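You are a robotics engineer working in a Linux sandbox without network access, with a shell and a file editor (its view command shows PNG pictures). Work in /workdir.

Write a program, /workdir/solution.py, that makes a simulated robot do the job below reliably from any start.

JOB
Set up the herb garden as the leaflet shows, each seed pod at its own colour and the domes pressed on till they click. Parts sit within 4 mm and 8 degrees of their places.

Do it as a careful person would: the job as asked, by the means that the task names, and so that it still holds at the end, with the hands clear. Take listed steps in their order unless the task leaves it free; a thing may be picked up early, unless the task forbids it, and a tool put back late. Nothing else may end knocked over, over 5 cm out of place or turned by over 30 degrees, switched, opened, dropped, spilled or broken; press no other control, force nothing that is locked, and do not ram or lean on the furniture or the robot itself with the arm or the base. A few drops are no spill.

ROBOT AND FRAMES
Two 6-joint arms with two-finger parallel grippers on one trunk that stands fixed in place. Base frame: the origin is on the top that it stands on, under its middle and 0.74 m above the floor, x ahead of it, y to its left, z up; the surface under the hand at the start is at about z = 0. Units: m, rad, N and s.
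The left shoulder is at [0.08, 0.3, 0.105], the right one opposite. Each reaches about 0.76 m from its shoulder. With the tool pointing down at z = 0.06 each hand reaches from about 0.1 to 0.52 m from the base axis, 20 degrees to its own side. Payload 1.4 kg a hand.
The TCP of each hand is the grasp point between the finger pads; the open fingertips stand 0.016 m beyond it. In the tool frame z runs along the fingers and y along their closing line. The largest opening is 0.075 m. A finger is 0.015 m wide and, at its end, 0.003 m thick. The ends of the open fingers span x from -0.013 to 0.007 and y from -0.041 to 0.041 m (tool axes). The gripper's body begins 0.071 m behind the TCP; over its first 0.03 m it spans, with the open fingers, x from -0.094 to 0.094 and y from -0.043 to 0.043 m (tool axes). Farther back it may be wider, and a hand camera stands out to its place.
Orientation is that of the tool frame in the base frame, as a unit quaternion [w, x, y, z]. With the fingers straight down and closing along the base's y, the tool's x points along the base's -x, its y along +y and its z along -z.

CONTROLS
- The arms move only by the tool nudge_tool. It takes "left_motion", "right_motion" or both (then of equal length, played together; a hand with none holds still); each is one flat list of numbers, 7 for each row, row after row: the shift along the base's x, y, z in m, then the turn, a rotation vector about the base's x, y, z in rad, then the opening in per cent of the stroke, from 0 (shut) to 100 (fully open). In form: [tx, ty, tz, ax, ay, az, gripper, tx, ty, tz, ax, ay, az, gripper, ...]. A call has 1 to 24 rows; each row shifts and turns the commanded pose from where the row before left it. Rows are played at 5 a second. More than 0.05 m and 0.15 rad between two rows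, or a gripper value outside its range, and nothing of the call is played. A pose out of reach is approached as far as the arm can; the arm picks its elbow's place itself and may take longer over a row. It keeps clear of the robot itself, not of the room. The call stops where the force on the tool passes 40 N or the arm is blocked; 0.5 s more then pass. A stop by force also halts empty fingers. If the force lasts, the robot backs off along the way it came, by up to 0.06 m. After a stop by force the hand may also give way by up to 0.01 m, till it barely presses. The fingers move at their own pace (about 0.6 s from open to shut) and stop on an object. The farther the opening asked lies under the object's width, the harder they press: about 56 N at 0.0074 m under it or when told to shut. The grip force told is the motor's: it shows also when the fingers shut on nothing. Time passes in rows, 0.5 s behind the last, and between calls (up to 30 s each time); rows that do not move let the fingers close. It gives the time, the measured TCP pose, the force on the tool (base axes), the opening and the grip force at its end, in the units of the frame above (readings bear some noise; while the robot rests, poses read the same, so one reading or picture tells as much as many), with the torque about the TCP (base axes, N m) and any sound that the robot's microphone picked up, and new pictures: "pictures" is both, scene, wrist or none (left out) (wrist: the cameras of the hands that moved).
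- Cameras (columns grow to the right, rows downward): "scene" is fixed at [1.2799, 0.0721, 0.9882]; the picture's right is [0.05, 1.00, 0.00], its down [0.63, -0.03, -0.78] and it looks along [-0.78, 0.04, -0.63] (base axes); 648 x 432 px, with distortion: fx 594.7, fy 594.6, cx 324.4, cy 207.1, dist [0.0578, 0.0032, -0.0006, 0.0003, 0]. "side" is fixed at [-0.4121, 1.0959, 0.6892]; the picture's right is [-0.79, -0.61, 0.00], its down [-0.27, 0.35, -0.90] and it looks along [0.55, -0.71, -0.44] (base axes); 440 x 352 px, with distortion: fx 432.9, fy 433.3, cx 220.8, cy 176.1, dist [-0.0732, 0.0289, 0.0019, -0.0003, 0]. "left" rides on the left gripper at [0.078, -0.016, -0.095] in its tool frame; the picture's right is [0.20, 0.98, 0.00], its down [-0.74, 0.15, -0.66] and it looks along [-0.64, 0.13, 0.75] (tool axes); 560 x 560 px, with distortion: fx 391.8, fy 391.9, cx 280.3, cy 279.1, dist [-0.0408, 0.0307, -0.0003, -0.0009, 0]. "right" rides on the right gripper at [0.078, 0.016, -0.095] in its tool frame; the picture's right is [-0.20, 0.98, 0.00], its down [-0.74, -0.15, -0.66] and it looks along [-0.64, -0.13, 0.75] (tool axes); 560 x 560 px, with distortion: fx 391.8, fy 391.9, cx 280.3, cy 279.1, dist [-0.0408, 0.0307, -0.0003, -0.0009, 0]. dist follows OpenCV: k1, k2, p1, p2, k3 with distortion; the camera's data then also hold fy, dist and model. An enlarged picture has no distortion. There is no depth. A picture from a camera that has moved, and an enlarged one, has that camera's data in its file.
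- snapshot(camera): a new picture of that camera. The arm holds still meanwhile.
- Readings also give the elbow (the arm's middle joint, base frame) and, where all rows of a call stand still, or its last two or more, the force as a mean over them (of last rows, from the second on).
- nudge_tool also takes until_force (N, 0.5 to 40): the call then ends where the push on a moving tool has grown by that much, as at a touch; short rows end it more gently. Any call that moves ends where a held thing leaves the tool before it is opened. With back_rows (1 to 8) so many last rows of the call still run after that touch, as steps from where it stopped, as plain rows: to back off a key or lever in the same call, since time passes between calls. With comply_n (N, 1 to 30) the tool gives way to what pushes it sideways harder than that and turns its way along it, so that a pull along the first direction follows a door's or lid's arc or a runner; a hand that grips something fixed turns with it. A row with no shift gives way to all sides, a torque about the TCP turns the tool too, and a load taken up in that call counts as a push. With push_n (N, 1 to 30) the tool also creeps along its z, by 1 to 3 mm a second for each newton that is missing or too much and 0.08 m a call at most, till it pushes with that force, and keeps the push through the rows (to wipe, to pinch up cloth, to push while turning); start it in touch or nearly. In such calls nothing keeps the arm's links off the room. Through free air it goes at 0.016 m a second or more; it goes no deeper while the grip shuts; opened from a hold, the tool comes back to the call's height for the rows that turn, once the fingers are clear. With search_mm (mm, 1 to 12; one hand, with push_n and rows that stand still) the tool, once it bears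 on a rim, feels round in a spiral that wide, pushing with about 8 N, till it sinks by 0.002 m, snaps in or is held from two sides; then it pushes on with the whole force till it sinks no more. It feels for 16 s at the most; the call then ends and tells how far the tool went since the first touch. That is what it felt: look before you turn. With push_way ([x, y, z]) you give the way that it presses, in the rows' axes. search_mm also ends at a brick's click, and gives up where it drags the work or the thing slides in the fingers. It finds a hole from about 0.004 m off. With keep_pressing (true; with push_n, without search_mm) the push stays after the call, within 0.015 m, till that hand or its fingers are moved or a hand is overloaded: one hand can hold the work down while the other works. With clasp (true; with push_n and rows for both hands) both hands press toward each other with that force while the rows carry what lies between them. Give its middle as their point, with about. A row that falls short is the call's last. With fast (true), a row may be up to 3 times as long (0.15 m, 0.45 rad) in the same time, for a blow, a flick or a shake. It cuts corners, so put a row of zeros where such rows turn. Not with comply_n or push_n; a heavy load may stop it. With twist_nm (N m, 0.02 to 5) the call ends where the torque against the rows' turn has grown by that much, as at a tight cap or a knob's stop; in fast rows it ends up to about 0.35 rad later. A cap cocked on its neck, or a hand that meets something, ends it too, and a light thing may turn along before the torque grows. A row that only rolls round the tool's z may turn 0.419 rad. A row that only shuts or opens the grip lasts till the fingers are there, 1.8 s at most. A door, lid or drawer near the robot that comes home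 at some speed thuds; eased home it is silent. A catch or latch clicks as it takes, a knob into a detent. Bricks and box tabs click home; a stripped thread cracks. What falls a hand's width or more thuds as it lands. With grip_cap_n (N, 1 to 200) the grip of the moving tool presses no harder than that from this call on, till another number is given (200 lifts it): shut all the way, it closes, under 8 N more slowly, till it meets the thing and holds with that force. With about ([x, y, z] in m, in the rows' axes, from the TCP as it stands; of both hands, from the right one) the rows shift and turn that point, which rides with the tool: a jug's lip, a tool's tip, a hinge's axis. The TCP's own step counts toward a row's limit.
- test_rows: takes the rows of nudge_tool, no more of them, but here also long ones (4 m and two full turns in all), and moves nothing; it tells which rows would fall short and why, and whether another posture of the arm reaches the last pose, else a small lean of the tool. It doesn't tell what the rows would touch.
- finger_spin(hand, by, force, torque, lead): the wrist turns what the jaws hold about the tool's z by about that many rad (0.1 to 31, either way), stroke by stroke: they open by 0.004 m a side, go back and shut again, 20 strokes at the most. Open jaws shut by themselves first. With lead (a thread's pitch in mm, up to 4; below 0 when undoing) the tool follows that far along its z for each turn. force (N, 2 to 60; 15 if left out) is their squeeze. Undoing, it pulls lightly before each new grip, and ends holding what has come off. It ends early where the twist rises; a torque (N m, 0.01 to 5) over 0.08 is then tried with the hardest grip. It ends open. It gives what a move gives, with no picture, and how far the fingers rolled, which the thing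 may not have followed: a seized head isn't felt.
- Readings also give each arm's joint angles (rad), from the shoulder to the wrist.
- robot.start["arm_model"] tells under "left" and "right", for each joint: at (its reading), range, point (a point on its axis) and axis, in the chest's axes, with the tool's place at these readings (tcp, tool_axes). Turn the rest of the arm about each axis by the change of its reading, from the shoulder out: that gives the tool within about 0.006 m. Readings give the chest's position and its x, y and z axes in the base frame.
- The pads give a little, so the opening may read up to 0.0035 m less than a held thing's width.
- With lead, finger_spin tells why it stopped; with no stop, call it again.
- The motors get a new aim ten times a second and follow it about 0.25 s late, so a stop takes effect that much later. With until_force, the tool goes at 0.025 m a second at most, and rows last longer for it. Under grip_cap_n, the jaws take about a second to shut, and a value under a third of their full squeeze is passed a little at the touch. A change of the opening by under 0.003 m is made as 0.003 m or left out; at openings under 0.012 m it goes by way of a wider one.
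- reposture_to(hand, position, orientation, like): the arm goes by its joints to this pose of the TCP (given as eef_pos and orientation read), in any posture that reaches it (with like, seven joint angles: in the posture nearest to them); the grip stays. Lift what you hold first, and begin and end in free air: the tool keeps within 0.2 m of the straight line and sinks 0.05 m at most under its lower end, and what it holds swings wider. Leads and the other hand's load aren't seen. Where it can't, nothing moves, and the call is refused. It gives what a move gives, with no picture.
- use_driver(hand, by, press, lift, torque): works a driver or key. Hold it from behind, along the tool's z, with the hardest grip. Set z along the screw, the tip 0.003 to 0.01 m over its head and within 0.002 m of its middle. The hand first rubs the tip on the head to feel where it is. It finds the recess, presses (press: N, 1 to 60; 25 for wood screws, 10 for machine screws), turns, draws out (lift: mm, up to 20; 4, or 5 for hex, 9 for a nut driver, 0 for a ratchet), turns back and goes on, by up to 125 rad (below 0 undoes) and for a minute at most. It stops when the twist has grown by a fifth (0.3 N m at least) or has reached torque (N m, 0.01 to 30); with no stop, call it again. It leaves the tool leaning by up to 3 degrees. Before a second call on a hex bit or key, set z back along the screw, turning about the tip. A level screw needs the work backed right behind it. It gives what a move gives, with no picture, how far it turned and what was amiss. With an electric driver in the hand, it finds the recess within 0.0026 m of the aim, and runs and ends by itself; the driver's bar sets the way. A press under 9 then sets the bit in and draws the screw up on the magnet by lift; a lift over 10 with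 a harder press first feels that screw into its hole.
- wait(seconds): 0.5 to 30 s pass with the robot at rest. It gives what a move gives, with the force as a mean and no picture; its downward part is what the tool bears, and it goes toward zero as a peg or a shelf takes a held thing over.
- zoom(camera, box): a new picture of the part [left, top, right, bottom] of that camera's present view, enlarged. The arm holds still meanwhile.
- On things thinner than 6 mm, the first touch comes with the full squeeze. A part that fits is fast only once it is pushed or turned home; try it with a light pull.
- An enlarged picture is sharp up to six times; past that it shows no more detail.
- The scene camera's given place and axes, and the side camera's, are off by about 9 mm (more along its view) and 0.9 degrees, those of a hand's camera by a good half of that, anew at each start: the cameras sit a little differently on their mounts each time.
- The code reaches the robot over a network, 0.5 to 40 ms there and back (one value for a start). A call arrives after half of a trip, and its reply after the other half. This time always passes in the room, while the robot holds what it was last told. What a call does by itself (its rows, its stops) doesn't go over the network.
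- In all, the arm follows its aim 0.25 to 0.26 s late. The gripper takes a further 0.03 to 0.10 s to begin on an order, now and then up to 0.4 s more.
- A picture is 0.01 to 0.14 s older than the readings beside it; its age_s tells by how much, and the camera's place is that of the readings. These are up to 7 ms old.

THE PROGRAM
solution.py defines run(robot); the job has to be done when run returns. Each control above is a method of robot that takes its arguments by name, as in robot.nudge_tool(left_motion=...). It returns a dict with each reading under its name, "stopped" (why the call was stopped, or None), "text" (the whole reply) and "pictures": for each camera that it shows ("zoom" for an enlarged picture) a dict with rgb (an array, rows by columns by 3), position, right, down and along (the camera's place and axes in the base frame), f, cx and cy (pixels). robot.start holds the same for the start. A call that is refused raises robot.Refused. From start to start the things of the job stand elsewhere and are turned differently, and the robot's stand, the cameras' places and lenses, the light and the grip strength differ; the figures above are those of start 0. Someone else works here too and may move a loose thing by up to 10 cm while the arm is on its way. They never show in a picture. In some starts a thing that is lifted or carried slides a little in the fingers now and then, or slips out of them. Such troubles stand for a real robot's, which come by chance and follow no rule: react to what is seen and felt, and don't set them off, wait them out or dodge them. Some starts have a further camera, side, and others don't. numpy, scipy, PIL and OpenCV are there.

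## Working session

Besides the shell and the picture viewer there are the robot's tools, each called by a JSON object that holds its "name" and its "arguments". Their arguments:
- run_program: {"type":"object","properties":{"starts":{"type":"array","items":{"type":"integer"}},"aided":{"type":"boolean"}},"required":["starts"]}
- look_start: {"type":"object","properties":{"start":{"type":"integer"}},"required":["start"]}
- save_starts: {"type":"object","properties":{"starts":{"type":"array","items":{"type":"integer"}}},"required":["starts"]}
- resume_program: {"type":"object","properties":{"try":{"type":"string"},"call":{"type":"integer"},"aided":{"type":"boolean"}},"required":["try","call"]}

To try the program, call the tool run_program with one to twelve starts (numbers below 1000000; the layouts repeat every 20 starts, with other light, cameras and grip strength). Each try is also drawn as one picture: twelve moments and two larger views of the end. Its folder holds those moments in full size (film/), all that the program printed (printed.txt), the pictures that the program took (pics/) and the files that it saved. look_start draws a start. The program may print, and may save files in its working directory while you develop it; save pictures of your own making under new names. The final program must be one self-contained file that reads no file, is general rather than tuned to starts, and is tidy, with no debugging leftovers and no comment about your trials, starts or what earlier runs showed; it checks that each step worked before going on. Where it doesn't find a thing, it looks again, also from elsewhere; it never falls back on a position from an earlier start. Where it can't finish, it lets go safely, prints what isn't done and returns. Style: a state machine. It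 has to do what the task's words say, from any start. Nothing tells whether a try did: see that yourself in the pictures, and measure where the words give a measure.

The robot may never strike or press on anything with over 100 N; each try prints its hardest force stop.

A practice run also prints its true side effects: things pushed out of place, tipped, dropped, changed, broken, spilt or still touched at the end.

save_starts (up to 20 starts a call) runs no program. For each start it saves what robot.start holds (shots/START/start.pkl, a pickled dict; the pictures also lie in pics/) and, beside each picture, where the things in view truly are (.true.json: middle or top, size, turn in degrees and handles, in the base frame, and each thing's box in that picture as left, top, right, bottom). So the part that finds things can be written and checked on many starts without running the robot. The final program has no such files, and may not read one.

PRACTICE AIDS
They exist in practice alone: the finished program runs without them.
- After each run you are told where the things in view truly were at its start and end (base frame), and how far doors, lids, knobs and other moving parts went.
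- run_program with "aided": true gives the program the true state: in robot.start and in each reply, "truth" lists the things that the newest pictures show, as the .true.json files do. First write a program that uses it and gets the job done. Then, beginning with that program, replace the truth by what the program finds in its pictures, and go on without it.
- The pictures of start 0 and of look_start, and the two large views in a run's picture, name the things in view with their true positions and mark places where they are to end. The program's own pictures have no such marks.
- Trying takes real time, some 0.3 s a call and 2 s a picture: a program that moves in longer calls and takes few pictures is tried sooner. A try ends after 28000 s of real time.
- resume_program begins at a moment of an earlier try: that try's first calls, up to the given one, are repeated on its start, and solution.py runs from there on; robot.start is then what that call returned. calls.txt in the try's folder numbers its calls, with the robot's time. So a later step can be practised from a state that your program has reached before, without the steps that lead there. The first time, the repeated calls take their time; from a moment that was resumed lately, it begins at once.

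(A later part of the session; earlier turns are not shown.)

```bash
cd /workdir && cat src/c_filter.py src/d_vision.py
```

```text
# ----------------------------------------------------------------------------------------------
# What is believed about the world: a tree of frames whose links are unknowns of one Kalman filter.

class Unknown:
    """Six uncertain numbers: a pose, or the offsets of an arm's joints."""

    def __init__(self, value):
        self.value = value

    def corrected(self, value, step):
        self.value = value + step if value.ndim == 1 else value @ exp(step)


class Filter:
    def __init__(self):
        self.unknowns, self.cov = [], np.zeros((0, 0))

    def slot(self, unknown):
        start = 6 * self.unknowns.index(unknown)
        return slice(start, start + 6)

    def add(self, value, sigma):
        self.unknowns.append(Unknown(value))
        self.cov = np.pad(self.cov, (0, 6))
        self.loosen(self.unknowns[-1], sigma)
        return self.unknowns[-1]

    def remove(self, unknown):
        slot = self.slot(unknown)
        self.cov = np.delete(np.delete(self.cov, slot, 0), slot, 1)
        self.unknowns.remove(unknown)

    def loosen(self, unknown, sigma, keep=1.0):
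        """Adds doubt to an unknown; keep below 1 also forgets part of what was learnt about it."""
        slot = self.slot(unknown)
        self.cov[slot] *= keep
        self.cov[:, slot] *= keep
        self.cov[slot, slot] += np.diag(np.square(sigma))

    def values(self):
        return [unknown.value for unknown in self.unknowns]

    def assume(self, values, step):
        for unknown, value, part in zip(self.unknowns, values, step.reshape(-1, 6)):
            unknown.corrected(value, part)

    def measure(self, jacobian, residual, sigma):
        reach = self.cov @ jacobian.T
        gain = reach @ np.linalg.inv(jacobian @ reach + np.diag(np.square(sigma)))
        self.assume(self.values(), gain @ residual)
        self.shrink(gain @ reach.T)

    def shrink(self, amount):
        self.cov = self.cov - (amount + amount.T) / 2


class Frame:
    """A pose that hangs on its parent's by an unknown."""

    def __init__(self, belief, parent, link):
        self.belief, self.parent, self.link = belief, parent, link

    def parent_pose(self):
        return self.parent.pose() if self.parent else np.eye(4)

    def pose(self):
        return self.parent_pose() @ self.link.value

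    def twists(self):
        return adjoint(self.pose())

    def jacobian(self):
        """How the pose moves, as a twist in the world, with the filter's unknowns."""
        result = self.parent.jacobian() if self.parent else np.zeros((6, len(self.belief.cov)))
        result[:, self.belief.slot(self.link)] += self.twists()
        return result

    def jacobian_from(self, other):
        """How the pose moves relative to another frame, as a twist in its own axes."""
        return adjoint(inverse(self.pose())) @ (self.jacobian() - (other.jacobian() if other else 0))

    def hang_on(self, parent):
        """Changes the parent and leaves the pose and all that is known about it as they are."""
        belief, slot, rows = self.belief, self.belief.slot(self.link), self.jacobian_from(parent)
        belief.cov[slot] = rows @ belief.cov
        belief.cov[:, slot] = belief.cov @ rows.T
        place, self.parent = self.pose(), parent
        self.link.value = inverse(self.parent_pose()) @ place

    def put(self, parent, local, sigma):
        """Starts anew at a pose relative to a parent."""
        self.parent, self.link.value = parent, local
        self.belief.loosen(self.link, sigma, keep=0.0)

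    def hangs_on(self, other):
        return self is other or (self.parent is not None and self.parent.hangs_on(other))


class JointFrame(Frame):
    """The tool on an arm's foot, at joint readings that are off by unknown offsets."""

    def __init__(self, belief, parent, link, side, joints):
        super().__init__(belief, parent, link)
        self.side, self.joints = side, joints

    def pose(self):
        return self.parent_pose() @ forward(self.side, self.joints + self.link.value)[0]

    def twists(self):
        return adjoint(self.parent_pose()) @ joint_twists(self.side, self.joints + self.link.value)


@dataclass(eq=False)
class Thing:
    kind: str
    shape: Shape
    frame: Frame
    misses: int = 0


class Solids:
    """Convex solids in the world, for lines of sight and for clearance."""

    def __init__(self, placed_shapes):
        solids = [planes @ inverse(place) for place, shape in placed_shapes for planes in shape.solids]
        solids = solids or [np.array([[0, 0, 1.0, 1.0]])]
        self.planes = np.vstack(solids)
        self.starts = np.cumsum([0] + [len(planes) for planes in solids[:-1]])

    def heights(self, points):
        return points @ self.planes[:, :3].T + self.planes[:, 3]

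    def distance(self, points):
        return np.maximum.reduceat(self.heights(points), self.starts, axis=1).min(1)

    def hide(self, eye, points, grown):
        """Whether the solids, grown by so much, lie between the eye and each point."""
        height = self.heights(points) - grown
        slope = self.heights(eye) - grown - height
        crossing = -height / np.where(np.abs(slope) < 1e-12, 1e-12, slope)
        enter = np.maximum.reduceat(np.where(slope < 0, crossing, 0), self.starts, axis=1)
        leave = np.minimum.reduceat(np.where(slope < 0, 1, crossing), self.starts, axis=1)
        return (np.maximum(enter, 0) < np.minimum(leave, 1)).any(1)


# ----------------------------------------------------------------------------------------------
# Pictures, and fitting shapes to them.

# Red against blue, green against both, the tolerance of these, and the range of log brightness.
COLOURS = {
    "green": (-0.05, 0.69, 0.28, 4.0, 6.0), "purple": (-0.23, -0.58, 0.2, 4.0, 6.0),
    "yellow": (1.25, 0.54, 0.26, 4.2, 6.0), "pink": (0.32, -0.45, 0.18, 4.3, 6.0),
    "blue": (-0.85, 0.08, 0.35, 4.0, 6.0), "white": (0.04, 0.02, 0.2, 4.7, 6.0),
    "slate": (-0.1, 0.01, 0.22, 4.2, 5.35), "black": (-0.02, 0.0, 0.25, 3.0, 4.9),
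}
COLOUR_NAMES = [*COLOURS, "label"]
DIRECTIONS = 8
BLURS = np.array([1.0, 2.0, 4.0, 7.0])
HALF_CONTRAST = 0.035
RANDOM = np.random.default_rng(0)


class View:
    """A picture, the frame of its camera, and the robot's solids at that moment."""

    def __init__(self, picture, camera, robot_solids):
        self.rgb, self.camera, self.robot_solids = picture["rgb"], camera, robot_solids
        self.focal = np.array([picture["f"], picture.get("fy", picture["f"])])
        self.centre = np.array([picture["cx"], picture["cy"]])
        self.distortion = np.array(picture.get("dist", np.zeros(5)), float)
        self.size = np.array(self.rgb.shape[1::-1])
        red, green, blue = cv2.split(cv2.GaussianBlur(np.log(self.rgb.astype(np.float32) + 25), (0, 0), 0.8))
        self.tones = np.dstack([(red + green + blue) / 3, 1.3 * (red - blue), 1.5 * green - 0.75 * (red + blue)])
        self.maps, self.covered = {}, None

    def project(self, points):
        """Pixels of points that are given in the camera's axes."""
        depth = np.maximum(points[..., 2], MM)
        x, y = np.clip(points[..., 0] / depth, -1.3, 1.3), np.clip(points[..., 1] / depth, -1.3, 1.3)
        k1, k2, p1, p2, k3 = self.distortion
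        r = x * x + y * y
        radial = 1 + r * (k1 + r * (k2 + r * k3))
        return np.stack([x * radial + 2 * p1 * x * y + p2 * (r + 2 * x * x),
                         y * radial + p1 * (r + 2 * y * y) + 2 * p2 * x * y], -1) * self.focal + self.centre

    def inside(self, pixels, border=4):
        return ((pixels > border) & (pixels < self.size - 1 - border)).all(-1)

    def box(self, point, radius):
        """The part of the picture that shows a ball at a point in the camera's axes; None if that is most of it."""
        half = np.maximum(self.focal[0] * radius / max(point[2], MM), self.size[1] / 12) * self.size / self.size[1]
        if half[1] > 0.4 * self.size[1]:
            return None
        middle = np.clip(self.project(point), half, self.size - half)
        return [int(v) for v in (*(middle - half), *(middle + half))]

    def shows(self, pixels):
        """Whether these pixels lie in the picture and are not taken up by the robot."""
        if self.covered is None:
            grid = np.stack(np.meshgrid(*(np.arange(2, n + 2, 4) for n in self.size)), -1)
            camera, slopes = self.camera.pose(), (grid.reshape(-1, 2) - self.centre) / self.focal
            rays = np.column_stack([slopes, np.ones(len(slopes))]) @ camera[:3, :3].T
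            ends = camera[:3, 3] + rays * (camera[2, 3] - 0.03) / np.maximum(-rays[:, 2:], 0.05)
            self.covered = self.robot_solids.hide(camera[:3, 3], ends, 2 * MM).reshape(grid.shape[:2])
        column, row = (np.clip(pixels[..., k], 0, self.size[k] - 1).astype(np.int32) // 4 for k in (0, 1))
        return self.inside(pixels) & ~self.covered[row, column]

    def edge_maps(self):
        dx, dy = (cv2.Sobel(self.tones, cv2.CV_32F, *order) / 8 for order in ((1, 0), (0, 1)))
        xx, xy, yy = (dx * dx).sum(2), (dx * dy).sum(2), (dy * dy).sum(2)
        angles = np.arange(DIRECTIONS, dtype=np.float32) * np.pi / DIRECTIONS
        along = [np.sqrt(np.abs(c * c * xx + 2 * c * s * xy + s * s * yy)) for c, s in zip(np.cos(angles), np.sin(angles))]
        strengths = [np.maximum(along[k] - 1.3 * along[k - DIRECTIONS // 2], 0) for k in range(DIRECTIONS)]
        return [strength / (strength + HALF_CONTRAST) for strength in strengths]

    def colour_maps(self):
        light, a, b = cv2.split(self.tones)
        maps = [np.exp(-((a - a0) ** 2 + (b - b0) ** 2) / (2 * tolerance ** 2))
                * np.clip(np.minimum(light - low, high - light) / 0.3 + 0.5, 0, 1)
                for a0, b0, tolerance, low, high in COLOURS.values()]
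        return maps + [np.max(maps[:len(POD_COLOURS)], axis=0)]

    def evidence(self, layers, pixels, blur):
        """From 0 to 1: an edge of some direction, or a colour, near these pixels."""
        blur = BLURS[np.abs(np.log(BLURS / max(blur, 0.1))).argmin()]
        if not self.maps:
            self.maps[0] = [(layer * 255).astype(np.uint8) for layer in self.edge_maps() + self.colour_maps()]
        if blur not in self.maps:
            disc = cv2.getStructuringElement(cv2.MORPH_ELLIPSE, (2 * int(blur / 2) + 1,) * 2)
            self.maps[blur] = np.array([cv2.GaussianBlur(cv2.dilate(layer, disc), (0, 0), 0.7 * blur)
                                        for layer in self.maps[0]])
        column, row = (np.clip(pixels[..., k] + 0.5, 0, self.size[k] - 1).astype(np.int32) for k in (0, 1))
        return self.maps[blur][layers, row, column] * np.float32(1 / 255)

    def nearest_edges(self, pixels, normals, reach):
        """For each point the offset along its normal to the most likely edge, and how clear that is."""
        span = int(np.ceil(reach)) + 1
        steps = np.arange(-span - 1, span + 2)
        lines = pixels[:, None] + steps[:, None] * normals[:, None]
        tangents = normals[:, None, ::-1] * [1, -1]
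        profile = sum(cv2.remap(self.tones, (lines + k * tangents).astype(np.float32), None, cv2.INTER_LINEAR,
                                borderMode=cv2.BORDER_REPLICATE) for k in (-2, 0, 2)) / 3
        slope = np.linalg.norm(profile[:, 2:] - profile[:, :-2], axis=2) / 2
        before, here, after = slope[:, :-2], slope[:, 1:-1], slope[:, 2:]
        clarity = (here >= after) * (here > before) * (here > 0.01) * here / (here + HALF_CONTRAST)
        offsets = steps[2:-2] + np.clip((before - after) / np.minimum(2 * (before - 2 * here + after), -1e-9), -0.5, 0.5)
        best = np.arange(len(pixels)), (clarity * np.exp(-0.5 * (offsets / (0.6 * reach)) ** 2)).argmax(1)
        return offsets[best], clarity[best]


def direction_layers(tangents):
    return np.round(np.arctan2(-tangents[..., 0], tangents[..., 1]) * DIRECTIONS / np.pi).astype(int) % DIRECTIONS


def colour_layers(shape):
    return DIRECTIONS + np.array([COLOUR_NAMES.index(colour) for colour in shape.colours], int)


class Sight:
    """One thing as one view should show it. slack is how far its picture lies off the filter's pose."""

    def __init__(self, view, thing):
        self.view, self.thing, self.slack = view, thing, np.zeros(6)
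        self.shown = self.spots_shown = None

    def relative(self):
        return inverse(self.view.camera.pose()) @ self.thing.frame.pose() @ exp(self.slack)

    def choose_points(self, solids):
        """Notes which points of the shape are in plain view."""
        view, shape, relative = self.view, self.thing.shape, self.relative()
        camera, eye = view.camera.pose(), inverse(relative)[:3, 3]
        points, _, weights = shape.outline(eye)
        facing = (unit(eye - shape.spots[:, :3]) * shape.spots[:, 3:]).sum(1) > 0.3
        seen = apply(relative, np.vstack([points, shape.spots[:, :3]]))
        shown = np.r_[weights > 0, facing] & (seen[:, 2] > 0.03) & view.inside(view.project(seen))
        total = max(weights.sum(), 1e-9)
        if shown.any():
            world = apply(camera @ relative @ exp(-self.slack) @ inverse(relative), seen[shown])
            hidden = solids.hide(camera[:3, 3], world, -0.7 * MM)
            if self.thing.kind != "gripper":
                hidden |= view.robot_solids.hide(camera[:3, 3], apply(camera, seen[shown]), 0.5 * MM)
            shown[shown] = ~hidden
        self.shown, self.spots_shown = np.flatnonzero(shown[:len(points)]), np.flatnonzero(shown[len(points):])
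        self.amount = weights[self.shown].sum()
        self.share = self.amount / total

    def project(self):
        """Pixels of the shown edge points and spots, and how they move with a twist of the thing."""
        view, shape, relative = self.view, self.thing.shape, self.relative()
        points, tangents, self.weights = (a[self.shown] for a in shape.outline(inverse(relative)[:3, 3]))
        count, points = len(points), np.vstack([points, shape.spots[self.spots_shown, :3]])
        seen = apply(relative, points)
        self.pixels = view.project(seen)
        slopes = np.stack([view.project(seen + 1e-5 * axis) - self.pixels for axis in relative[:3, :3].T], -1) / 1e-5
        self.motion = np.concatenate([slopes, np.cross(points[:, None], slopes)], -1)
        tangents = unit(np.einsum("nij,nj->ni", slopes[:count], tangents))
        self.normals = tangents[:, ::-1] * [1, -1]
        self.layers = np.r_[direction_layers(tangents), colour_layers(shape)[self.spots_shown]]
        self.tolerance = np.hypot(0.6, 0.3 * MM * view.focal[0] / np.median(seen[:, 2]))

    def match(self, reach):
        count = len(self.shown)
        self.offsets, self.clarity = self.view.nearest_edges(self.pixels[:count], self.normals, reach * self.tolerance)
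        self.rows = np.einsum("ni,nij->nj", self.normals, self.motion[:count])

    def normal_equations(self, step):
        misfit = (self.offsets - self.rows @ step) / self.tolerance
        weights = self.weights * self.clarity / (1 + misfit ** 2) / (1.5 * self.tolerance) ** 2
        return (self.rows.T * weights) @ self.rows, (self.rows.T * weights) @ self.offsets

    def support(self):
        """From 0 to 1: how well the edges, and how well the colours, are borne out."""
        count = len(self.shown)
        evidence = self.view.evidence(self.layers, self.pixels, 1.0)
        hits = np.exp(-0.5 * (self.offsets / self.tolerance) ** 2) * (self.clarity > 0) * np.minimum(evidence[:count] / 0.3, 1)
        return hits @ self.weights / max(self.weights.sum(), 1e-9), evidence[count:].mean() if len(evidence) > count + 2 else 1.0

    def borne_out(self):
        edges, colours = self.support()
        return edges > 0.3 and colours > 0.2


def search(sights, roots):
    """Finds where the sights lie within their doubt; roots turn standard normal numbers into their twists.

    Returns the best such numbers and the directions among them that were searched."""
    view = sights[0].view
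    motion = np.concatenate([sight.motion @ root for sight, root in zip(sights, roots)])
    pixels, layers = (np.concatenate([getattr(sight, name) for sight in sights]) for name in ("pixels", "layers"))
    weights = np.concatenate([np.r_[sight.weights, np.full(len(sight.spots_shown), 1.5)] for sight in sights])
    picked = RANDOM.permutation(len(pixels))[:500]
    motion, pixels, layers, weights = motion[picked], pixels[picked], layers[picked], weights[picked] / weights[picked].sum()
    _, sizes, ways = np.linalg.svd((motion * np.sqrt(weights)[:, None, None]).reshape(-1, motion.shape[2]), full_matrices=False)
    tolerance = np.mean([sight.tolerance for sight in sights])
    count = min(6, int((sizes > 0.6 * tolerance).sum()))
    if not count:
        return np.zeros(motion.shape[2]), ways[:0]
    sizes, ways = sizes[:count], ways[:count]
    motion = (motion @ ways.T).reshape(-1, count).astype(np.float32)
    blur = np.clip(sizes[0] / 4, tolerance, BLURS[-1])
    samples = RANDOM.normal(0, 1.4, (2500 if sizes[0] > 8 * tolerance else 700, count))
    for _ in range(3 + int(np.log(blur / tolerance) / np.log(1.4))):
        moved = pixels.astype(np.float32) + (samples.astype(np.float32) @ motion.T).reshape(len(samples), -1, 2)
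        scores = view.evidence(layers, moved, blur) @ weights - 0.002 * (samples ** 2).sum(1)
        best = samples[np.argsort(-scores)[:30]]
        children = np.repeat(best, 15, 0)
        samples = np.vstack([best, children + RANDOM.normal(size=children.shape) * np.minimum(0.7 * blur / sizes, 0.7)])
        blur = max(blur / 1.4, 0.7 * tolerance)
    return best[0] @ ways, ways


class Fit:
    """Fits things to a view and corrects the filter by those that the picture bears out."""

    SLACK = spread(0.12, 0.12)

    def __init__(self, belief, view, things, others=()):
        self.belief, self.view = belief, view
        self.bystanders = [thing for thing in (*things, *others) if not thing.shape.clear and thing.kind != "gripper"]
        self.prior, self.step = belief.values(), np.zeros(len(belief.cov))
        self.sights = [Sight(view, thing) for thing in things]
        self.seen, self.missed = {}, {}
        self.choose_points()
        if self.sights:
            self.locate()
            self.choose_points()
        for reach in (4, 3):
            self.refine(reach)
        self.drop_unsupported()
        for reach in (3, 2.5):
            self.refine(reach)
        self.seen = {sight.thing: sight for sight in self.sights}
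        if self.sights:
            belief.shrink(self.gained)
        else:
            belief.assume(self.prior, 0 * self.step)

    def choose_points(self):
        solids = Solids([(thing.frame.pose(), thing.shape) for thing in self.bystanders])
        for sight in self.sights:
            sight.choose_points(solids)
        self.sights = [sight for sight in self.sights if sight.amount > 12 and sight.share > 0.08]

    def linearised(self):
        jacobian = np.vstack([sight.thing.frame.jacobian_from(self.view.camera) for sight in self.sights])
        reach = self.belief.cov @ jacobian.T
        return jacobian, reach, np.tile(self.SLACK ** 2, len(self.sights))

    def locate(self):
        """A coarse search: first for all things together, then for each one within what doubt is left."""
        jacobian, reach, _ = self.linearised()
        variances, axes = np.linalg.eigh(jacobian @ reach)
        keep = variances > 1e-12
        roots = (axes[:, keep] * np.sqrt(variances[keep])).reshape(len(self.sights), 6, -1)
        for sight in self.sights:
            sight.project()
        best, ways = search(self.sights, roots)
        self.step = reach @ (axes[:, keep] / np.sqrt(variances[keep])) @ best
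        self.belief.assume(self.prior, self.step)
        for sight, root in zip(self.sights, roots):
            rest = root - 0.9 * root @ ways.T @ ways
            sight.project()
            sight.slack = rest @ search([sight], [rest])[0]

    def refine(self, reach_in_tolerances):
        if not self.sights:
            return
        for sight in self.sights:
            sight.project()
            sight.match(reach_in_tolerances)
        jacobian, reach, slack = self.linearised()
        doubt = jacobian @ reach + np.diag(slack)
        start = jacobian @ self.step + np.concatenate([sight.slack for sight in self.sights])
        size, change = len(start), np.zeros(len(start))
        information, pull = np.zeros((size, size)), np.zeros(size)
        for _ in range(5):
            for k, sight in zip(range(0, size, 6), self.sights):
                information[k:k + 6, k:k + 6], pull[k:k + 6] = sight.normal_equations(change[k:k + 6])
            system = np.eye(size) + information @ doubt
            weights = np.linalg.solve(system, information @ start + pull)
            change = doubt @ weights - start
        self.step, self.gained = reach @ weights, reach @ np.linalg.solve(system, information) @ reach.T
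        self.belief.assume(self.prior, self.step)
        for sight, part in zip(self.sights, (slack * weights).reshape(-1, 6)):
            sight.slack = part

    def drop_unsupported(self):
        for sight in self.sights:
            sight.project()
            sight.match(2.5)
        self.missed = {sight.thing: sight for sight in self.sights if not sight.borne_out()}
        self.sights = [sight for sight in self.sights if sight.thing not in self.missed]


class Scan:
    """Searches views for a shape that rests in some attitude. A place is a row of x, y, z and heading."""

    def __init__(self, shape, views, rest, headings):
        self.shape, self.views, self.rest, self.headings = shape, views, rest, headings
        self.middle, self.radius = shape.extent()
        self.sketch = shape.thinned(70)

    def pose(self, place):
        return pose(place[:3], rot(Z, place[3])) @ self.rest

    def score(self, places, shape, blur, edges=True):
        if len(places) > 4000:
            return np.concatenate([self.score(part, shape, blur, edges)
                                   for part in np.array_split(places, len(places) // 4000 + 1)])
        turns = Rotation.from_rotvec(places[:, 3:] * Z).as_matrix()
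        origins, turns = places[:, :3] + turns @ self.rest[:3, 3], turns @ self.rest[:3, :3]
        sums = np.zeros((2, 3, len(places)))
        for view in self.views:
            camera = view.camera.pose()
            axes, offsets = turns.transpose(0, 2, 1) @ camera[:3, :3], apply(inverse(camera), origins)
            middles = self.middle @ axes + offsets
            near = np.flatnonzero((middles[:, 2] > 0.05) & view.inside(view.project(middles), -0.5 * self.radius * view.focal[0] / 0.3))
            if not len(near):
                continue
            axes, offsets = axes[near], offsets[near, None]
            eyes, scale = -(offsets @ axes.transpose(0, 2, 1))[:, 0], view.focal[0] / np.median(middles[near, 2])
            if len(shape.spots):
                pixels = view.project(shape.spots[:, :3] @ axes + offsets)
                facing = (unit(eyes[:, None] - shape.spots[:, :3]) * shape.spots[:, 3:]).sum(-1) > 0.3
                sums[0][:, near] += self.tally(view, colour_layers(shape), pixels, facing, blur * scale / 2)
            if edges:
                points, tangents, weights = shape.outline(eyes)
                seen, tangents = points @ axes + offsets, tangents @ axes
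                tangents = tangents[..., :2] * seen[..., 2:] - seen[..., :2] * tangents[..., 2:]
                sums[1][:, near] += self.tally(view, direction_layers(tangents), view.project(seen), weights, blur * scale)
        colours, outlines = sums[:, 0] / np.maximum(sums[:, 1] + 0.25 * sums[:, 2].max(1, keepdims=True) / len(self.views) ** 0.5, 1e-9)
        if not edges:
            return colours
        return outlines * (np.sqrt(colours) if len(shape.spots) else 1)

    @staticmethod
    def tally(view, layers, pixels, weights, blur):
        shown = weights * view.shows(pixels)
        return (view.evidence(layers, pixels, blur) * shown).sum(1), shown.sum(1), weights.sum(1)

    def best(self, low, high, taken, count):
        """The most likely poses between two corners, clear of the solids that are taken."""
        step = np.clip(self.radius / 8, 5 * MM, 9 * MM)
        turns = np.arange(0, self.headings, min(1.3 * step / self.radius, 30 * DEG)) if self.headings else [0.0]
        axes = [np.arange(low[k], high[k], step) for k in (0, 1)] + [np.unique(low[2] + (high[2] - low[2]) * np.array([0.2, 0.8]))]
        places = np.stack(np.meshgrid(*axes, turns, indexing="ij"), -1).reshape(-1, 4)
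        if len(self.shape.spots):
            places = places[np.argsort(-self.score(places, self.shape, step, edges=False))[:5000]]
        scores = self.score(places, self.sketch, 0.6 * step)
        seeds = []
        for place in places[np.argsort(-scores)[:3000]]:
            apart = all(np.linalg.norm((place - seed) * [1, 1, 0, self.radius * bool(self.headings)]) > 2.5 * step for seed in seeds)
            if apart and taken.distance(apply(self.pose(place), self.middle)[None])[0] > 4 * MM:
                seeds.append(place)
            if len(seeds) == count:
                break
        found = [self.polish(seed, step, low[2], high[2]) for seed in seeds]
        return [(score, self.pose(place)) for score, place in sorted(found, key=lambda item: -item[0])]

    def polish(self, place, step, lowest, highest):
        best, score = place[None], 0.0
        for size in step * np.array([0.7, 0.5, 0.3, 0.2, 0.1]):
            places = np.repeat(best, 120 // len(best), 0)
            places = np.vstack([best, places + RANDOM.normal(size=places.shape) * size * [1, 1, 1.3, bool(self.headings) / min(self.radius, 0.1)]])
            places[:, 2] = np.clip(places[:, 2], lowest, highest)
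            scores = self.score(places, self.shape, 0.7 * size)
            best, score = places[np.argsort(-scores)[:6]], scores.max()
        return score, best[0]
```

```bash
cd /workdir && cat src/e_arm.py src/f_plan.py src/g_world.py
```

```text
# ----------------------------------------------------------------------------------------------
# The arms.

HAND_TRANSIENT = spread(0.7, 0.22)
FRICTION_LAG = np.array([0.3, 0.8, 0.6, 0.45, 0.42, 0.42]) * DEG
FULL_WIDTH = 75 * MM


def camera_pose(picture):
    u, _, v = np.linalg.svd(np.column_stack([picture["right"], picture["down"], picture["along"]]))
    return pose(picture["position"], u @ v)


def camera_mount(side):
    return camera_pose({"position": (0.078, -0.016 * side, -0.095), "right": (0.2016 * side, 0.9795, 0),
                        "down": (-0.7393, 0.1522 * side, -0.6559), "along": (-0.6425, 0.1322 * side, 0.7548)})


class Arm:
    """An arm's frames in the filter, and its motion in joint readings."""

    def __init__(self, name, belief, reply):
        self.name, self.side, self.belief = name, SIDES[name], belief

        def link(parent, value, sigma):
            return Frame(belief, parent, belief.add(value, sigma))

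        self.foot = link(None, foot(self.side), spread((6, 6, 4), 0.7))
        offsets = belief.add(np.zeros(6), np.array([1, 1.5, 1.5, 2.5, 2.5, 2.5]) * DEG)
        self.chain = JointFrame(belief, self.foot, offsets, self.side, np.zeros(6))
        self.flange = link(self.chain, np.eye(4), spread(1.5, 0.5))
        self.hand = link(self.flange, np.eye(4), HAND_TRANSIENT)
        self.camera = link(self.hand, camera_mount(self.side), spread((3.2, 3.2, 5.5), 0.25))
        self.chain.joints = np.delete(reply[name + "_joint angles"], 2)
        self.read(reply)
        self.opening, self.held = FULL_WIDTH, None
        self.command, self.bias, self.way = self.joints, np.zeros(6), np.zeros(6)

    @property
    def joints(self):
        return self.chain.joints

    def read(self, reply):
        """Takes the readings over; the tool's position refines the coarsely rounded joint angles."""
        q = np.delete(reply[self.name + "_joint angles"], 2)
        tool = forward(self.side, q)[0]
        slopes = (adjoint(pose(-tool[:3, 3])) @ joint_twists(self.side, q))[:3]
        miss = reply[self.name + "_eef_pos"] - (foot(self.side) @ tool)[:3, 3]
        q = q + slopes.T @ np.linalg.solve(slopes @ slopes.T + 0.1 * np.eye(3), miss)
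        moved = np.abs(q - self.joints).max()
        if moved > 0.15 * DEG:
            keep = 0.9 * np.exp(-moved / (25 * DEG))
            self.hand.link.value = exp(keep * log(self.hand.link.value))
            self.belief.loosen(self.hand.link, HAND_TRANSIENT * np.sqrt(1 - keep ** 2), keep)
        self.chain.joints = q
        self.width = reply[self.name + "_width"]

    def tool_at(self, q):
        """Where the tool truly is at these readings."""
        return self.foot.pose() @ forward(self.side, q + self.chain.link.value)[0] @ self.tool_error()

    def tool_error(self):
        return self.flange.link.value @ self.hand.link.value

    def joints_for(self, tool):
        """The readings at which the tool truly is at this pose, or None."""
        q = backward(self.side, inverse(self.foot.pose()) @ tool @ inverse(self.tool_error()))
        return None if q is None else q - self.chain.link.value

    def placed_shapes(self, whole=True):
        """The solids of the hand and, if the whole arm is wanted, of its links and camera."""
        placed = [(self.hand.pose(), gripper_shape(self.width))]
        if whole:
            links, corners = Shape(), np.vstack([np.eye(3), -np.eye(3)])
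            points = forward(self.side, self.joints + self.chain.link.value)[1][:5] / MM
            for start, end in zip(points, points[1:]):
                links.solid(np.vstack([start + 62 * corners, end + 62 * corners]))
            rod = apply(inverse(self.foot.pose()) @ self.hand.pose(), np.array([(86, -18 * self.side, -104), (0, 0, -140)]) * MM) / MM
            links.solid(np.vstack([rod[0] + 25 * corners, rod[1] + 10 * corners]))
            placed.append((self.foot.pose(), links))
        return placed

    def balls(self, q, opening):
        """Centres and radii of balls that cover the hand and forearm at these readings."""
        half = opening / MM / 2
        finger = [(4, 1.7, 14.7, 2.2), (-5.5, 1.7, 12.5, 2.2), *((x, 2.7, 3, 3) for x in (4, -5, -14)),
                  *((x, 4, -11, 4.5) for x in (3, -7, -16, -25)), *((x, 7, -27, 8) for x in (-1, -18, -35)),
                  *((x, 11, -45, 12) for x in (-5, -27, -50))]
        balls = [(x, g * (half + y), z, r) for x, y, z, r in finger for g in (1, -1)]
        balls += [(x, g * (half + 20), -72, 22) for x in (-70, -38, -6) for g in (-1, -0.33, 0.33, 1)]
        balls += [(-44, 0, -120, 42), (-44, 0, -175, 45), (86, -18 * self.side, -104, 21), (45, -10 * self.side, -122, 14)]
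        balls = np.array(balls) * MM
        elbow, wrist = apply(self.foot.pose(), forward(self.side, q + self.chain.link.value)[1][2:4])
        links = [wrist + (elbow - wrist) * share for share in (0, 0.3, 0.6)]
        return np.vstack([apply(self.tool_at(q), balls[:, :3]), links]), np.r_[balls[:, 3], [45 * MM] * 3]


class Rig:
    """The robot's controls: moves that allow for the joints' friction, and pictures."""

    def __init__(self, robot, belief):
        self.robot, self.belief = robot, belief
        self.arms = [Arm(name, belief, robot.start) for name in SIDES]
        self.fixed = {name: Frame(belief, None, belief.add(camera_pose(picture), spread((7, 7, 14), 0.7)))
                      for name, picture in robot.start["pictures"].items() if name not in SIDES}
        self.lenses = {name: View(picture, None, None) for name, picture in robot.start["pictures"].items()}
        self.reply = robot.start

    def other(self, arm):
        return self.arms[1 - self.arms.index(arm)]

    def play(self, arm, commands, **options):
        """Sends joint commands as rows. Returns whether they were all played."""
        for first in range(0, len(commands), 24):
            rows, before = [], forward(arm.side, arm.command)[0]
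            for arm.command in commands[first:first + 24]:
                after = forward(arm.side, arm.command)[0]
                rows += [*(after - before)[:3, 3], *rotvec(after[:3, :3] @ before[:3, :3].T), 100 * arm.opening / FULL_WIDTH]
                before = after
            self.reply = self.robot.nudge_tool(**{arm.name + "_motion": [float(v) for v in rows]}, **options)
            for each in self.arms:
                each.read(self.reply)
            if self.reply["stopped"]:
                arm.command, arm.bias, arm.way = arm.joints, np.zeros(6), np.zeros(6)
                return False
        return True

    def follow(self, arm, path, free=True, **options):
        """Leads the joint readings along a path; each command lies ahead by the friction's lag.

        In free air, what lag is left at the end goes into the next commands."""
        commands, before, run = [], arm.joints, np.zeros(6)
        for q in path:
            way = np.where(np.abs(q - before) > 0.02 * DEG, np.sign(q - before), arm.way)
            run = np.where(way == arm.way, run, 0) + np.abs(q - before)
            arm.way, before = way, q
            commands.append(q + arm.bias + way * FRICTION_LAG)
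        played = self.play(arm, commands + commands[-1:], **options)
        if played and free:
            arm.bias = arm.bias + np.clip(path[-1] - arm.joints, -2 * DEG, 2 * DEG) * np.where(run > 0.3 * DEG, 0.8, 0.4)
        return played

    def sweep(self, arm, goal):
        """Moves by the joints, easing in and out."""
        path = joint_path(arm.side, arm.joints, goal, 0.022, 0.075)
        shares = (1 - np.cos(np.pi * np.arange(1, len(path) + 2) / (len(path) + 1))) / 2
        return self.follow(arm, [arm.joints + (goal - arm.joints) * share for share in shares])

    def glide(self, arm, tool, step=8 * MM, **options):
        """Moves the tool along a straight line, as far as the arm reaches."""
        start = arm.hand.pose()
        travel, turn = (tool - start)[:3, 3], rotvec(tool[:3, :3] @ start[:3, :3].T)
        count = int(max(np.linalg.norm(travel) / step, np.linalg.norm(turn) / 0.06)) + 1
        path = [arm.joints_for(pose(start[:3, 3] + travel * k / count, rot(unit(turn), np.linalg.norm(turn) * k / count) @ start[:3, :3]))
                for k in range(1, count + 1)]
        path = list(itertools.takewhile(lambda q: margin(q) > 0.015, path))
        return bool(path) and self.follow(arm, path, **options) and len(path) == count

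    def settle(self, arm, tool, point, tolerance):
        """Brings a point that rides with the tool over its goal, with the joints wound up for going down."""
        goal, lower, higher = (arm.joints_for(raised(tool, height * MM)) for height in (0, -10, 4))
        if min(margin(goal), margin(lower), margin(higher)) < 0.01:
            return False
        way = np.where(lower > goal, 1.0, -1.0)
        for _ in range(5):
            back = higher - way * 0.45 * DEG
            back = np.where((goal - back) * way > 0.45 * DEG, back, goal - way * 0.45 * DEG)
            lead = joint_path(arm.side, arm.joints, back, 0.01, 0.05)
            if not self.follow(arm, lead + [back, (back + goal) / 2, goal]):
                return False
            miss = apply(arm.hand.pose(), point) - apply(tool, point)
            if np.hypot(*miss[:2]) < tolerance and abs(miss[2]) < 2 * MM:
                break
        return True

    def open_to(self, arm, opening, force=None):
        arm.opening = float(np.clip(opening, 0, FULL_WIDTH))
        options = {"grip_cap_n": force} if force else {}
        return self.play(arm, [arm.command] * (5 if force else 2), **options)

    def view(self, name, around=None, radius=0.0, keep=False):
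        """A new picture, enlarged around a point if one is given. A kept view stays valid after the arm moves."""
        arm = next((arm for arm in self.arms if arm.name == name), None)
        camera = arm.camera if arm else self.fixed[name]
        box = None if around is None else self.lenses[name].box(apply(inverse(camera.pose()), around), radius)
        reply = self.robot.zoom(camera=name, box=box) if box else self.robot.snapshot(camera=name)
        if arm and keep:
            chain = JointFrame(self.belief, arm.foot, arm.chain.link, arm.side, arm.joints)
            hand = Frame(self.belief, Frame(self.belief, chain, arm.flange.link), self.belief.add(np.eye(4), HAND_TRANSIENT))
            camera = Frame(self.belief, hand, arm.camera.link)
        solids = Solids([placed for each in self.arms for placed in each.placed_shapes(each is not arm)])
        return View(reply["pictures"]["zoom" if box else name], camera, solids)

    def forget(self, view):
        if view.camera.parent and all(view.camera is not arm.camera for arm in self.arms):
            self.belief.remove(view.camera.parent.link)


def joint_path(side, start, goal, step, turn):
    """Even steps of the joints, none of which shifts or turns the tool by much more than is given."""
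    tools = [forward(side, start + (goal - start) * k / 6)[0] for k in range(7)]
    size = max(max(np.linalg.norm((b - a)[:3, 3]) / step, np.linalg.norm(rotvec(b[:3, :3] @ a[:3, :3].T)) / turn)
               for a, b in zip(tools, tools[1:]))
    count = int(6 * size) + 1
    return [start + (goal - start) * k / count for k in range(1, count + 1)]


# ----------------------------------------------------------------------------------------------
# Where the arms may go.

class Room:
    """The space that is free for one arm: clear of the things, the table and the other arm."""

    def __init__(self, arm, things, other_arm, floor=20 * MM):
        self.arm, self.floor = arm, floor
        things = [thing for thing in things if thing is not arm.held]
        self.solids = Solids([(thing.frame.pose(), thing.shape) for thing in things])
        self.other = Solids(other_arm.placed_shapes())
        self.farthest = max([thing.frame.pose()[0, 3] for thing in things] + [0.46])
        self.load = np.zeros((0, 3))
        if arm.held:
            self.load = apply(inverse(arm.hand.pose()) @ arm.held.frame.pose(), arm.held.shape.outline(X)[0])

    def clearance(self, q, opening, loaded=False):
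        centres, radii = self.arm.balls(q, opening)
        if loaded:
            centres = np.vstack([centres, apply(self.arm.tool_at(q), self.load)])
            radii = np.r_[radii, np.zeros(len(self.load))]
        # The leaflet leans behind the parts, and a mast stands between the arms.
        behind = self.farthest + 0.065 + 0.35 * centres[:, 2] - centres[:, 0]
        mast = np.hypot(centres[:, 0], centres[:, 1]) - 0.06
        gaps = [self.solids.distance(centres), self.other.distance(centres) - 15 * MM, centres[:, 2] - self.floor, behind, mast]
        return (np.min(gaps, axis=0) - radii).min()

    def overhead(self, q, height):
        """Joints for the tool lifted to a height, tilted outward and drawn in as far as that takes."""
        tool = self.arm.tool_at(q)
        out = unit((tool - self.arm.foot.pose())[:3, 3] * [1, 1, 0])
        for effort in range(25):
            place = tool[:3, 3] + Z * max(height - tool[2, 3], 0) - out * effort * 4 * MM
            lifted = self.arm.joints_for(pose(place, rot(np.cross(out, Z), effort * 1.5 * DEG) @ tool[:3, :3]))
            if margin(lifted) > 0.05:
                return lifted
        return q

    def route(self, goal):
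        """Waypoints to a goal: the lowest way that is well clear, else the clearest."""
        arm, best = self.arm, None
        opening = max(arm.opening, arm.width)
        enough = min(18 * MM, *(self.clearance(q, opening, True) - 2 * MM for q in (arm.joints, goal)))
        for height in (0, 0.15, 0.175, 0.2, 0.23, 0.26, 0.3):
            stops = [arm.joints, self.overhead(arm.joints, height), self.overhead(goal, height), goal]
            legs = [(a, b) for a, b in zip(stops, stops[1:]) if np.abs(a - b).max() > 0.5 * DEG]
            gap = np.inf
            for a, b in legs:
                path = joint_path(arm.side, a, b, 0.01, 0.06)
                for k, q in enumerate(path):
                    at_end = (a is stops[0] and k < 2) or (b is goal and k >= len(path) - 3)
                    gap = min(gap, self.clearance(q, opening, True) - (enough if at_end else max(enough, 12 * MM)))
            if best is None or gap > best[0]:
                best = gap, [b for _, b in legs]
            if gap >= 0:
                break
        return best[1]

    def lookout(self, point, distance, swing=0.0):
        """Joints from which the hand's camera has a point in the free half of its picture."""
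        arm, options = self.arm, []
        toward = point - arm.foot.pose()[:3, 3]
        for turn, tilt, scale in itertools.product(range(-60, 61, 15), range(0, 51, 5), (0.7, 0.85, 1, 1.2, 1.4, 1.7)):
            tool = pose(rotation=pointing(np.arctan2(toward[1], toward[0]) + turn * DEG, tilt * DEG))
            tool[:3, 3] = point - apply(tool @ arm.camera.link.value, unit((0, -0.33, 1)) * distance * scale)
            q = arm.joints_for(tool)
            if margin(q) > 0.08 and np.linalg.norm((tool - arm.foot.pose())[:2, 3]) > 0.16:
                options.append((abs(turn - swing / DEG) / 40 + tilt / 25 + 2 * abs(np.log(scale)), len(options), q))
        return next((q for *_, q in sorted(options) if self.clearance(q, FULL_WIDTH, True) > 20 * MM), None)


def parking(arm):
    out = 35 * DEG * arm.side
    return backward(arm.side, pose(rot(Z, out) @ (0.24, 0, 0.25), pointing(out, 25 * DEG)))


# ----------------------------------------------------------------------------------------------
# Finding the things and keeping them in sight.

@dataclass
class Kind:
    shape: Shape
    count: int = 1
    headings: float = 0.0     # the turn after which it looks the same again; 0 for a round thing
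    convincing: float = 0.3   # the least score of a scan that is worth a fit


KINDS = {
    "tank": Kind(tank_shape(), headings=2 * np.pi),
    "deck": Kind(deck_shape(), headings=2 * np.pi),
    "lamp": Kind(lamp_shape(), headings=2 * np.pi),
    **{colour + " pod": Kind(pod_shape(colour)) for colour in POD_COLOURS},
    "gauge": Kind(gauge_shape()),
    "pump": Kind(pump_shape(), headings=np.pi),
    "pot": Kind(pot_shape(), count=4),
    "dome": Kind(dome_shape(), count=4),
    "post": Kind(post_shape(), headings=np.pi),
}
LARGE = ("tank", "deck", "lamp")
WORK_AREA = np.array([0.12, -0.42, -2 * MM]), np.array([0.56, 0.7, 20 * MM])


class World:
    def __init__(self, robot):
        self.belief = Filter()
        self.rig = Rig(robot, self.belief)
        self.things = []

    def all(self, kind):
        return [thing for thing in self.things if thing.kind == kind]

    def missing(self, kinds):
        return [kind for kind in kinds if len(self.all(kind)) < KINDS[kind].count]

    def room(self, arm, **options):
        return Room(arm, self.things, self.rig.other(arm), **options)

    def travel(self, arm, goal, **options):
        return all(self.rig.sweep(arm, q) for q in self.room(arm, **options).route(goal))

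    def fit(self, view, things=None):
        things = self.things if things is None else things
        return Fit(self.belief, view, things, [thing for thing in self.things if thing not in things])

    def calibrate(self, arm):
        """Finds how the hand's camera sits, from the fingers in its picture."""
        gripper = Thing("gripper", gripper_shape(arm.width), arm.hand)
        return bool(Fit(self.belief, self.rig.view(arm.name), [gripper]).seen)

    def glance(self, arm, point, distance, swing=0.0, floor=0.16):
        """Points the hand's camera at a place and returns the view, fitted to what is known."""
        q = self.room(arm, floor=floor).lookout(point, distance, swing)
        if q is None or not self.travel(arm, q, floor=floor):
            return []
        view = self.rig.view(arm.name, keep=True)
        self.fit(view)
        return [view]

    def discover(self, kind, views, area=WORK_AREA):
        """Scans the views for things of a kind and adds those that fitting bears out."""
        spec = KINDS[kind]
        scan = Scan(spec.shape, views, np.eye(4), spec.headings)
        low, high = np.array(area)
        if kind in LARGE:
            low[2] = high[2] = 0 if kind == "tank" else 10 * MM
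        for score, place in scan.best(low, high, self.taken(), 6 + 3 * spec.count):
            if score < spec.convincing or not self.missing([kind]):
                break
            if self.taken().distance(apply(place, scan.middle)[None])[0] > 4 * MM:
                self.adopt(kind, place, views)

    def taken(self):
        return Solids([(thing.frame.pose(), thing.shape) for thing in self.things])

    def adopt(self, kind, place, views):
        belief = self.belief
        sigma = spread((4, 4, 0.5 if kind == "tank" else 7), (0.5, 0.5, 4 if KINDS[kind].headings else 0.1))
        before = belief.values(), belief.cov.copy()
        thing = Thing(kind, KINDS[kind].shape, Frame(belief, None, belief.add(place, sigma)))
        if len(views) == 1:
            belief.loosen(thing.frame.link, spread((15, 15, 0), (0, 0, 0)))
        fits = [self.fit(view, [thing]) for view in views]
        seen, missed = (sum(getattr(fit, name)[thing].share for fit in fits if getattr(fit, name)) for name in ("seen", "missed"))
        if seen > max(1.5 * missed, 0.3):
            self.things.append(thing)
            return True
        belief.remove(thing.frame.link)
        belief.assume(before[0], np.zeros(len(before[1])))
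        belief.cov = before[1]
        return False

    def survey(self):
        """Finds all parts: the large ones in the fixed camera, the others with the hands' cameras."""
        rig = self.rig
        for arm in rig.arms:
            rig.glide(arm, raised(arm.hand.pose(), 0.02))
            rig.sweep(arm, self.room(arm).overhead(arm.joints, 0.22))
            rig.sweep(arm, parking(arm))
            self.calibrate(arm)
        views = [rig.view("scene")]
        for kind in LARGE:
            self.discover(kind, views)
        for arm in rig.arms:
            for tank in self.all("tank"):
                views += self.glance(arm, tank.frame.pose()[:3, 3], 0.4)
            for x, y in ((0.36, -0.06), (0.3, 0.12), (0.4, 0.2), (0.33, 0.45)):
                views += self.glance(arm, np.array([x, y * arm.side, 0.03]), 0.36)
            self.travel(arm, parking(arm), floor=0.16)
        for kind in self.missing(KINDS):
            self.discover(kind, views)
        for view in views:
            rig.forget(view)
```

```bash
cd /workdir && cat dev/hook.py dev/lib.py dev/e5.py dev/sheet.py; cat dev/fit0.py | head -80
```

```text
# ===== development hooks =====
import pickle, sys, types, time, os
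np.set_printoptions(precision=1, suppress=True, linewidth=190)
U6 = np.array([1e3] * 3 + [57.3] * 3)
_m = sys.modules['sol'] = types.ModuleType('sol')
for _k, _v in list(globals().items()):
    if isinstance(_v, type) and _v.__module__ == Rig.__module__ and _k != 'Rig':
        setattr(_m, _k, _v); _v.__module__ = 'sol'
_m.Rig = Rig; Rig.__module__ = 'sol'
View.__getstate__ = lambda s: {**s.__dict__, 'maps': {}, 'tones': None, 'covered': None}
def _setstate(s, d):
    s.__dict__.update(d); View.__init__(s, dict(rgb=s.rgb, f=s.focal[0], fy=s.focal[1], cx=s.centre[0], cy=s.centre[1], dist=s.distortion), s.camera, s.robot_solids)
View.__setstate__ = _setstate
Rig.__getstate__ = lambda s: {**s.__dict__, 'robot': None, 'reply': {k: v for k, v in s.reply.items() if k != 'pictures'}}
class Spy:
    def __init__(s, robot, n=0): s.r, s.n, s.start, s.Refused = robot, n, robot.start, robot.Refused
    def __getattr__(s, name):
        def call(**kw):
            r = getattr(s.r, name)(**kw); s.n += 1
            if name not in ('snapshot', 'zoom'):
                extra = [l for l in r['text'].split('\n') if not l.startswith(('left_', 'right_', 'time', 'chest')) and 'joints allow' not in l]
                if extra or r['stopped']: print('   !!', s.n, r['stopped'], extra, {k: v for k, v in r.items() if not k.startswith(('left_', 'right_', 'time', 'chest', 'text', 'pictures', 'stopped', 'truth')) and 'joints allow' not in k})
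            return r
        return call
import sys,glob,pickle,json,time
sys.path.insert(0,'/workdir/dev')
from sheet import sheet
for _f in sorted(glob.glob('/workdir/src/*.py')): exec(compile(open(_f).read(),_f,'exec'))
exec(open('/workdir/dev/hook.py').read())
def drawfit(fit,scale=1,flip=None):
    im=cv2.resize(fit.view.rgb,None,fx=scale,fy=scale,interpolation=cv2.INTER_CUBIC)
    for group,c in((fit.seen,(0,255,0)),(fit.missed,(255,0,0))):
        for s in group.values():
            for u,n in zip((s.pixels+.5)*scale-.5,s.normals):
                t=n[::-1]*[1,-1]*1.5; cv2.line(im,tuple(((u-t)*16).round().astype(int)),tuple(((u+t)*16).round().astype(int)),c,1,cv2.LINE_AA,4)
    return im[::-1,::-1] if (im.shape[0]==im.shape[1] if flip is None else flip) else im
def report(fit):
    return ' '.join(f"{'' if g is fit.seen else '!'}{t.kind.split()[0]}:{s.support()[0]:.2f}/{s.support()[1]:.1f}/{s.share:.1f}" for g in(fit.seen,fit.missed) for t,s in g.items())
def xyzh(T): return np.r_[T[:3,3]*1e3,heading(T)/DEG].round().astype(int)
class Fake:
    def __init__(s,start): s.start=pickle.load(open(f'/workdir/shots/{start}/start.pkl','rb'))
def run(robot):
    w = World(Spy(robot)); d = World.discover
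    def disc(self, kind, views, *a):
        if kind == 'tank' and len(views) == 1: pickle.dump((self, views), open('s1.pkl', 'wb'))
        if len(views) > 1 and not os.path.exists('s2.pkl'): pickle.dump((self, views), open('s2.pkl', 'wb'))
        t = time.time(); d(self, kind, views, *a); print(kind, len(views), round(time.time() - t, 1), *[np.r_[t.frame.pose()[:3, 3] * 1e3, heading(t.frame.pose()) / DEG].round().astype(int) for t in self.all(kind)])
    World.discover = disc
    w.survey()
import sys,pickle,numpy as np,cv2
def sheet(ims,cols,out='/workdir/pics/a.png',scale=1.0):
    h=max(i.shape[0] for i in ims);w=max(i.shape[1] for i in ims)
    W=np.zeros((h*((len(ims)+cols-1)//cols),w*cols,3),np.uint8)
    for k,i in enumerate(ims): W[h*(k//cols):h*(k//cols)+i.shape[0],w*(k%cols):w*(k%cols)+i.shape[1]]=i
    if scale!=1: W=cv2.resize(W,None,fx=scale,fy=scale,interpolation=cv2.INTER_AREA)
    cv2.imwrite(out,W[:,:,::-1])
if __name__=='__main__':
    L=pickle.load(open(sys.argv[1]+'/log.pkl','rb'))
    idx=[int(x) for x in sys.argv[3].split(',')] if len(sys.argv)>3 and sys.argv[3]!='all' else range(len(L))
    sheet([(L[i]['rgb'][::-1,::-1] if L[i]['cam'] in('left','right') else L[i]['rgb']) for i in idx],int(sys.argv[2]),scale=float(sys.argv[4]) if len(sys.argv)>4 else 1)
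import sys;sys.path.insert(0,'/workdir/dev')
from mod0 import *
import pickle,json,glob
from sheet import sheet
from scipy.optimize import least_squares
np.set_printoptions(precision=4,suppress=True,linewidth=170)
def world(start):
    d={}
    for f in glob.glob(f'/workdir/shots/{start%20}/pics/*.true.json'):
        for t in json.load(open(f))['things']: d[t['name']]=t
    W=[('tray',np.eye(4))]
    for n,k,off in(('tank','herb garden tank',-.014),('deck','growing deck',0),('lamp','grow lamp',.0485)):
        t=d[k];R=rz(np.radians(t['yaw']+90)); W.append((n,pose(R,np.r_[t['centre'][:2],t['foot_top_z'][0]]+R@[off,0,0])))
    for y in(-.042,-.104,-.166,-.228): W+=[('pot',pose(p=(.385,y,.004))),('pod',pose(p=(.309,y,.004))),('dome',pose(p=(.235,y,.016)))]
    W+=[('pump',pose(p=(.463,-.06,.016))),('gauge',pose(p=(.463,-.15,.004))),('post',pose(p=(.463,-.228,.004)))]
    return W
def visible(pic,C,M,W,mask=None):
    out=[]
    for n,T in W:
        eye=apply(inv(T),C[:3,3]); P,Tn,w,I=M[n].edges(eye); X=apply(inv(C)@T,P); U=pic.project(X)
        ok=(w>0)&(X[:,2]>.03)&(U>4).all(1)&(U<[pic.w-5,pic.h-5]).all(1)
        Pw=apply(T,P)
        for m,S in W:
            i=np.flatnonzero(ok)
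            if len(i): ok[i[M[m].hides(apply(inv(S),C[:3,3]),apply(inv(S),Pw[i]))]]=False
        D=pic.project(apply(inv(C)@T,P+1e-4*Tn))-U; N=unit(D[:,::-1]*[1,-1])
        if mask is not None:
            i=np.flatnonzero(ok); ok[i[mask[U[i,1].astype(int),U[i,0].astype(int)]]]=False
        i=np.flatnonzero(ok); out.append((i,U[i],N[i],w[i]))
    return out
def draw(pic,V,flip=False,scale=1):
    im=cv2.resize(pic.rgb,None,fx=scale,fy=scale,interpolation=cv2.INTER_CUBIC)
    for i,U,N,w in V:
        for u,n in zip((U+.5)*scale-.5,N):
            t=n[::-1]*[1,-1]*2; cv2.line(im,tuple(((u-t)*16).round().astype(int)),tuple(((u+t)*16).round().astype(int)),(255,0,0),1,cv2.LINE_AA,4)
    return im[::-1,::-1] if flip else im
def loadpic(f):
    p=json.load(open(f[:-4]+'.json')); p['rgb']=cv2.imread(f)[:,:,::-1].copy(); return p
if __name__=='__main__':
    M=models(PAR); L=pickle.load(open('runs/005_start11/log.pkl','rb')); W=world(11); ims=[]
    for k in(0,2,4,7,9,15):
        pic=Pic(L[k]); ims.append(draw(pic,visible(pic,pic.T,M,W),True))
    sheet(ims,3)
```

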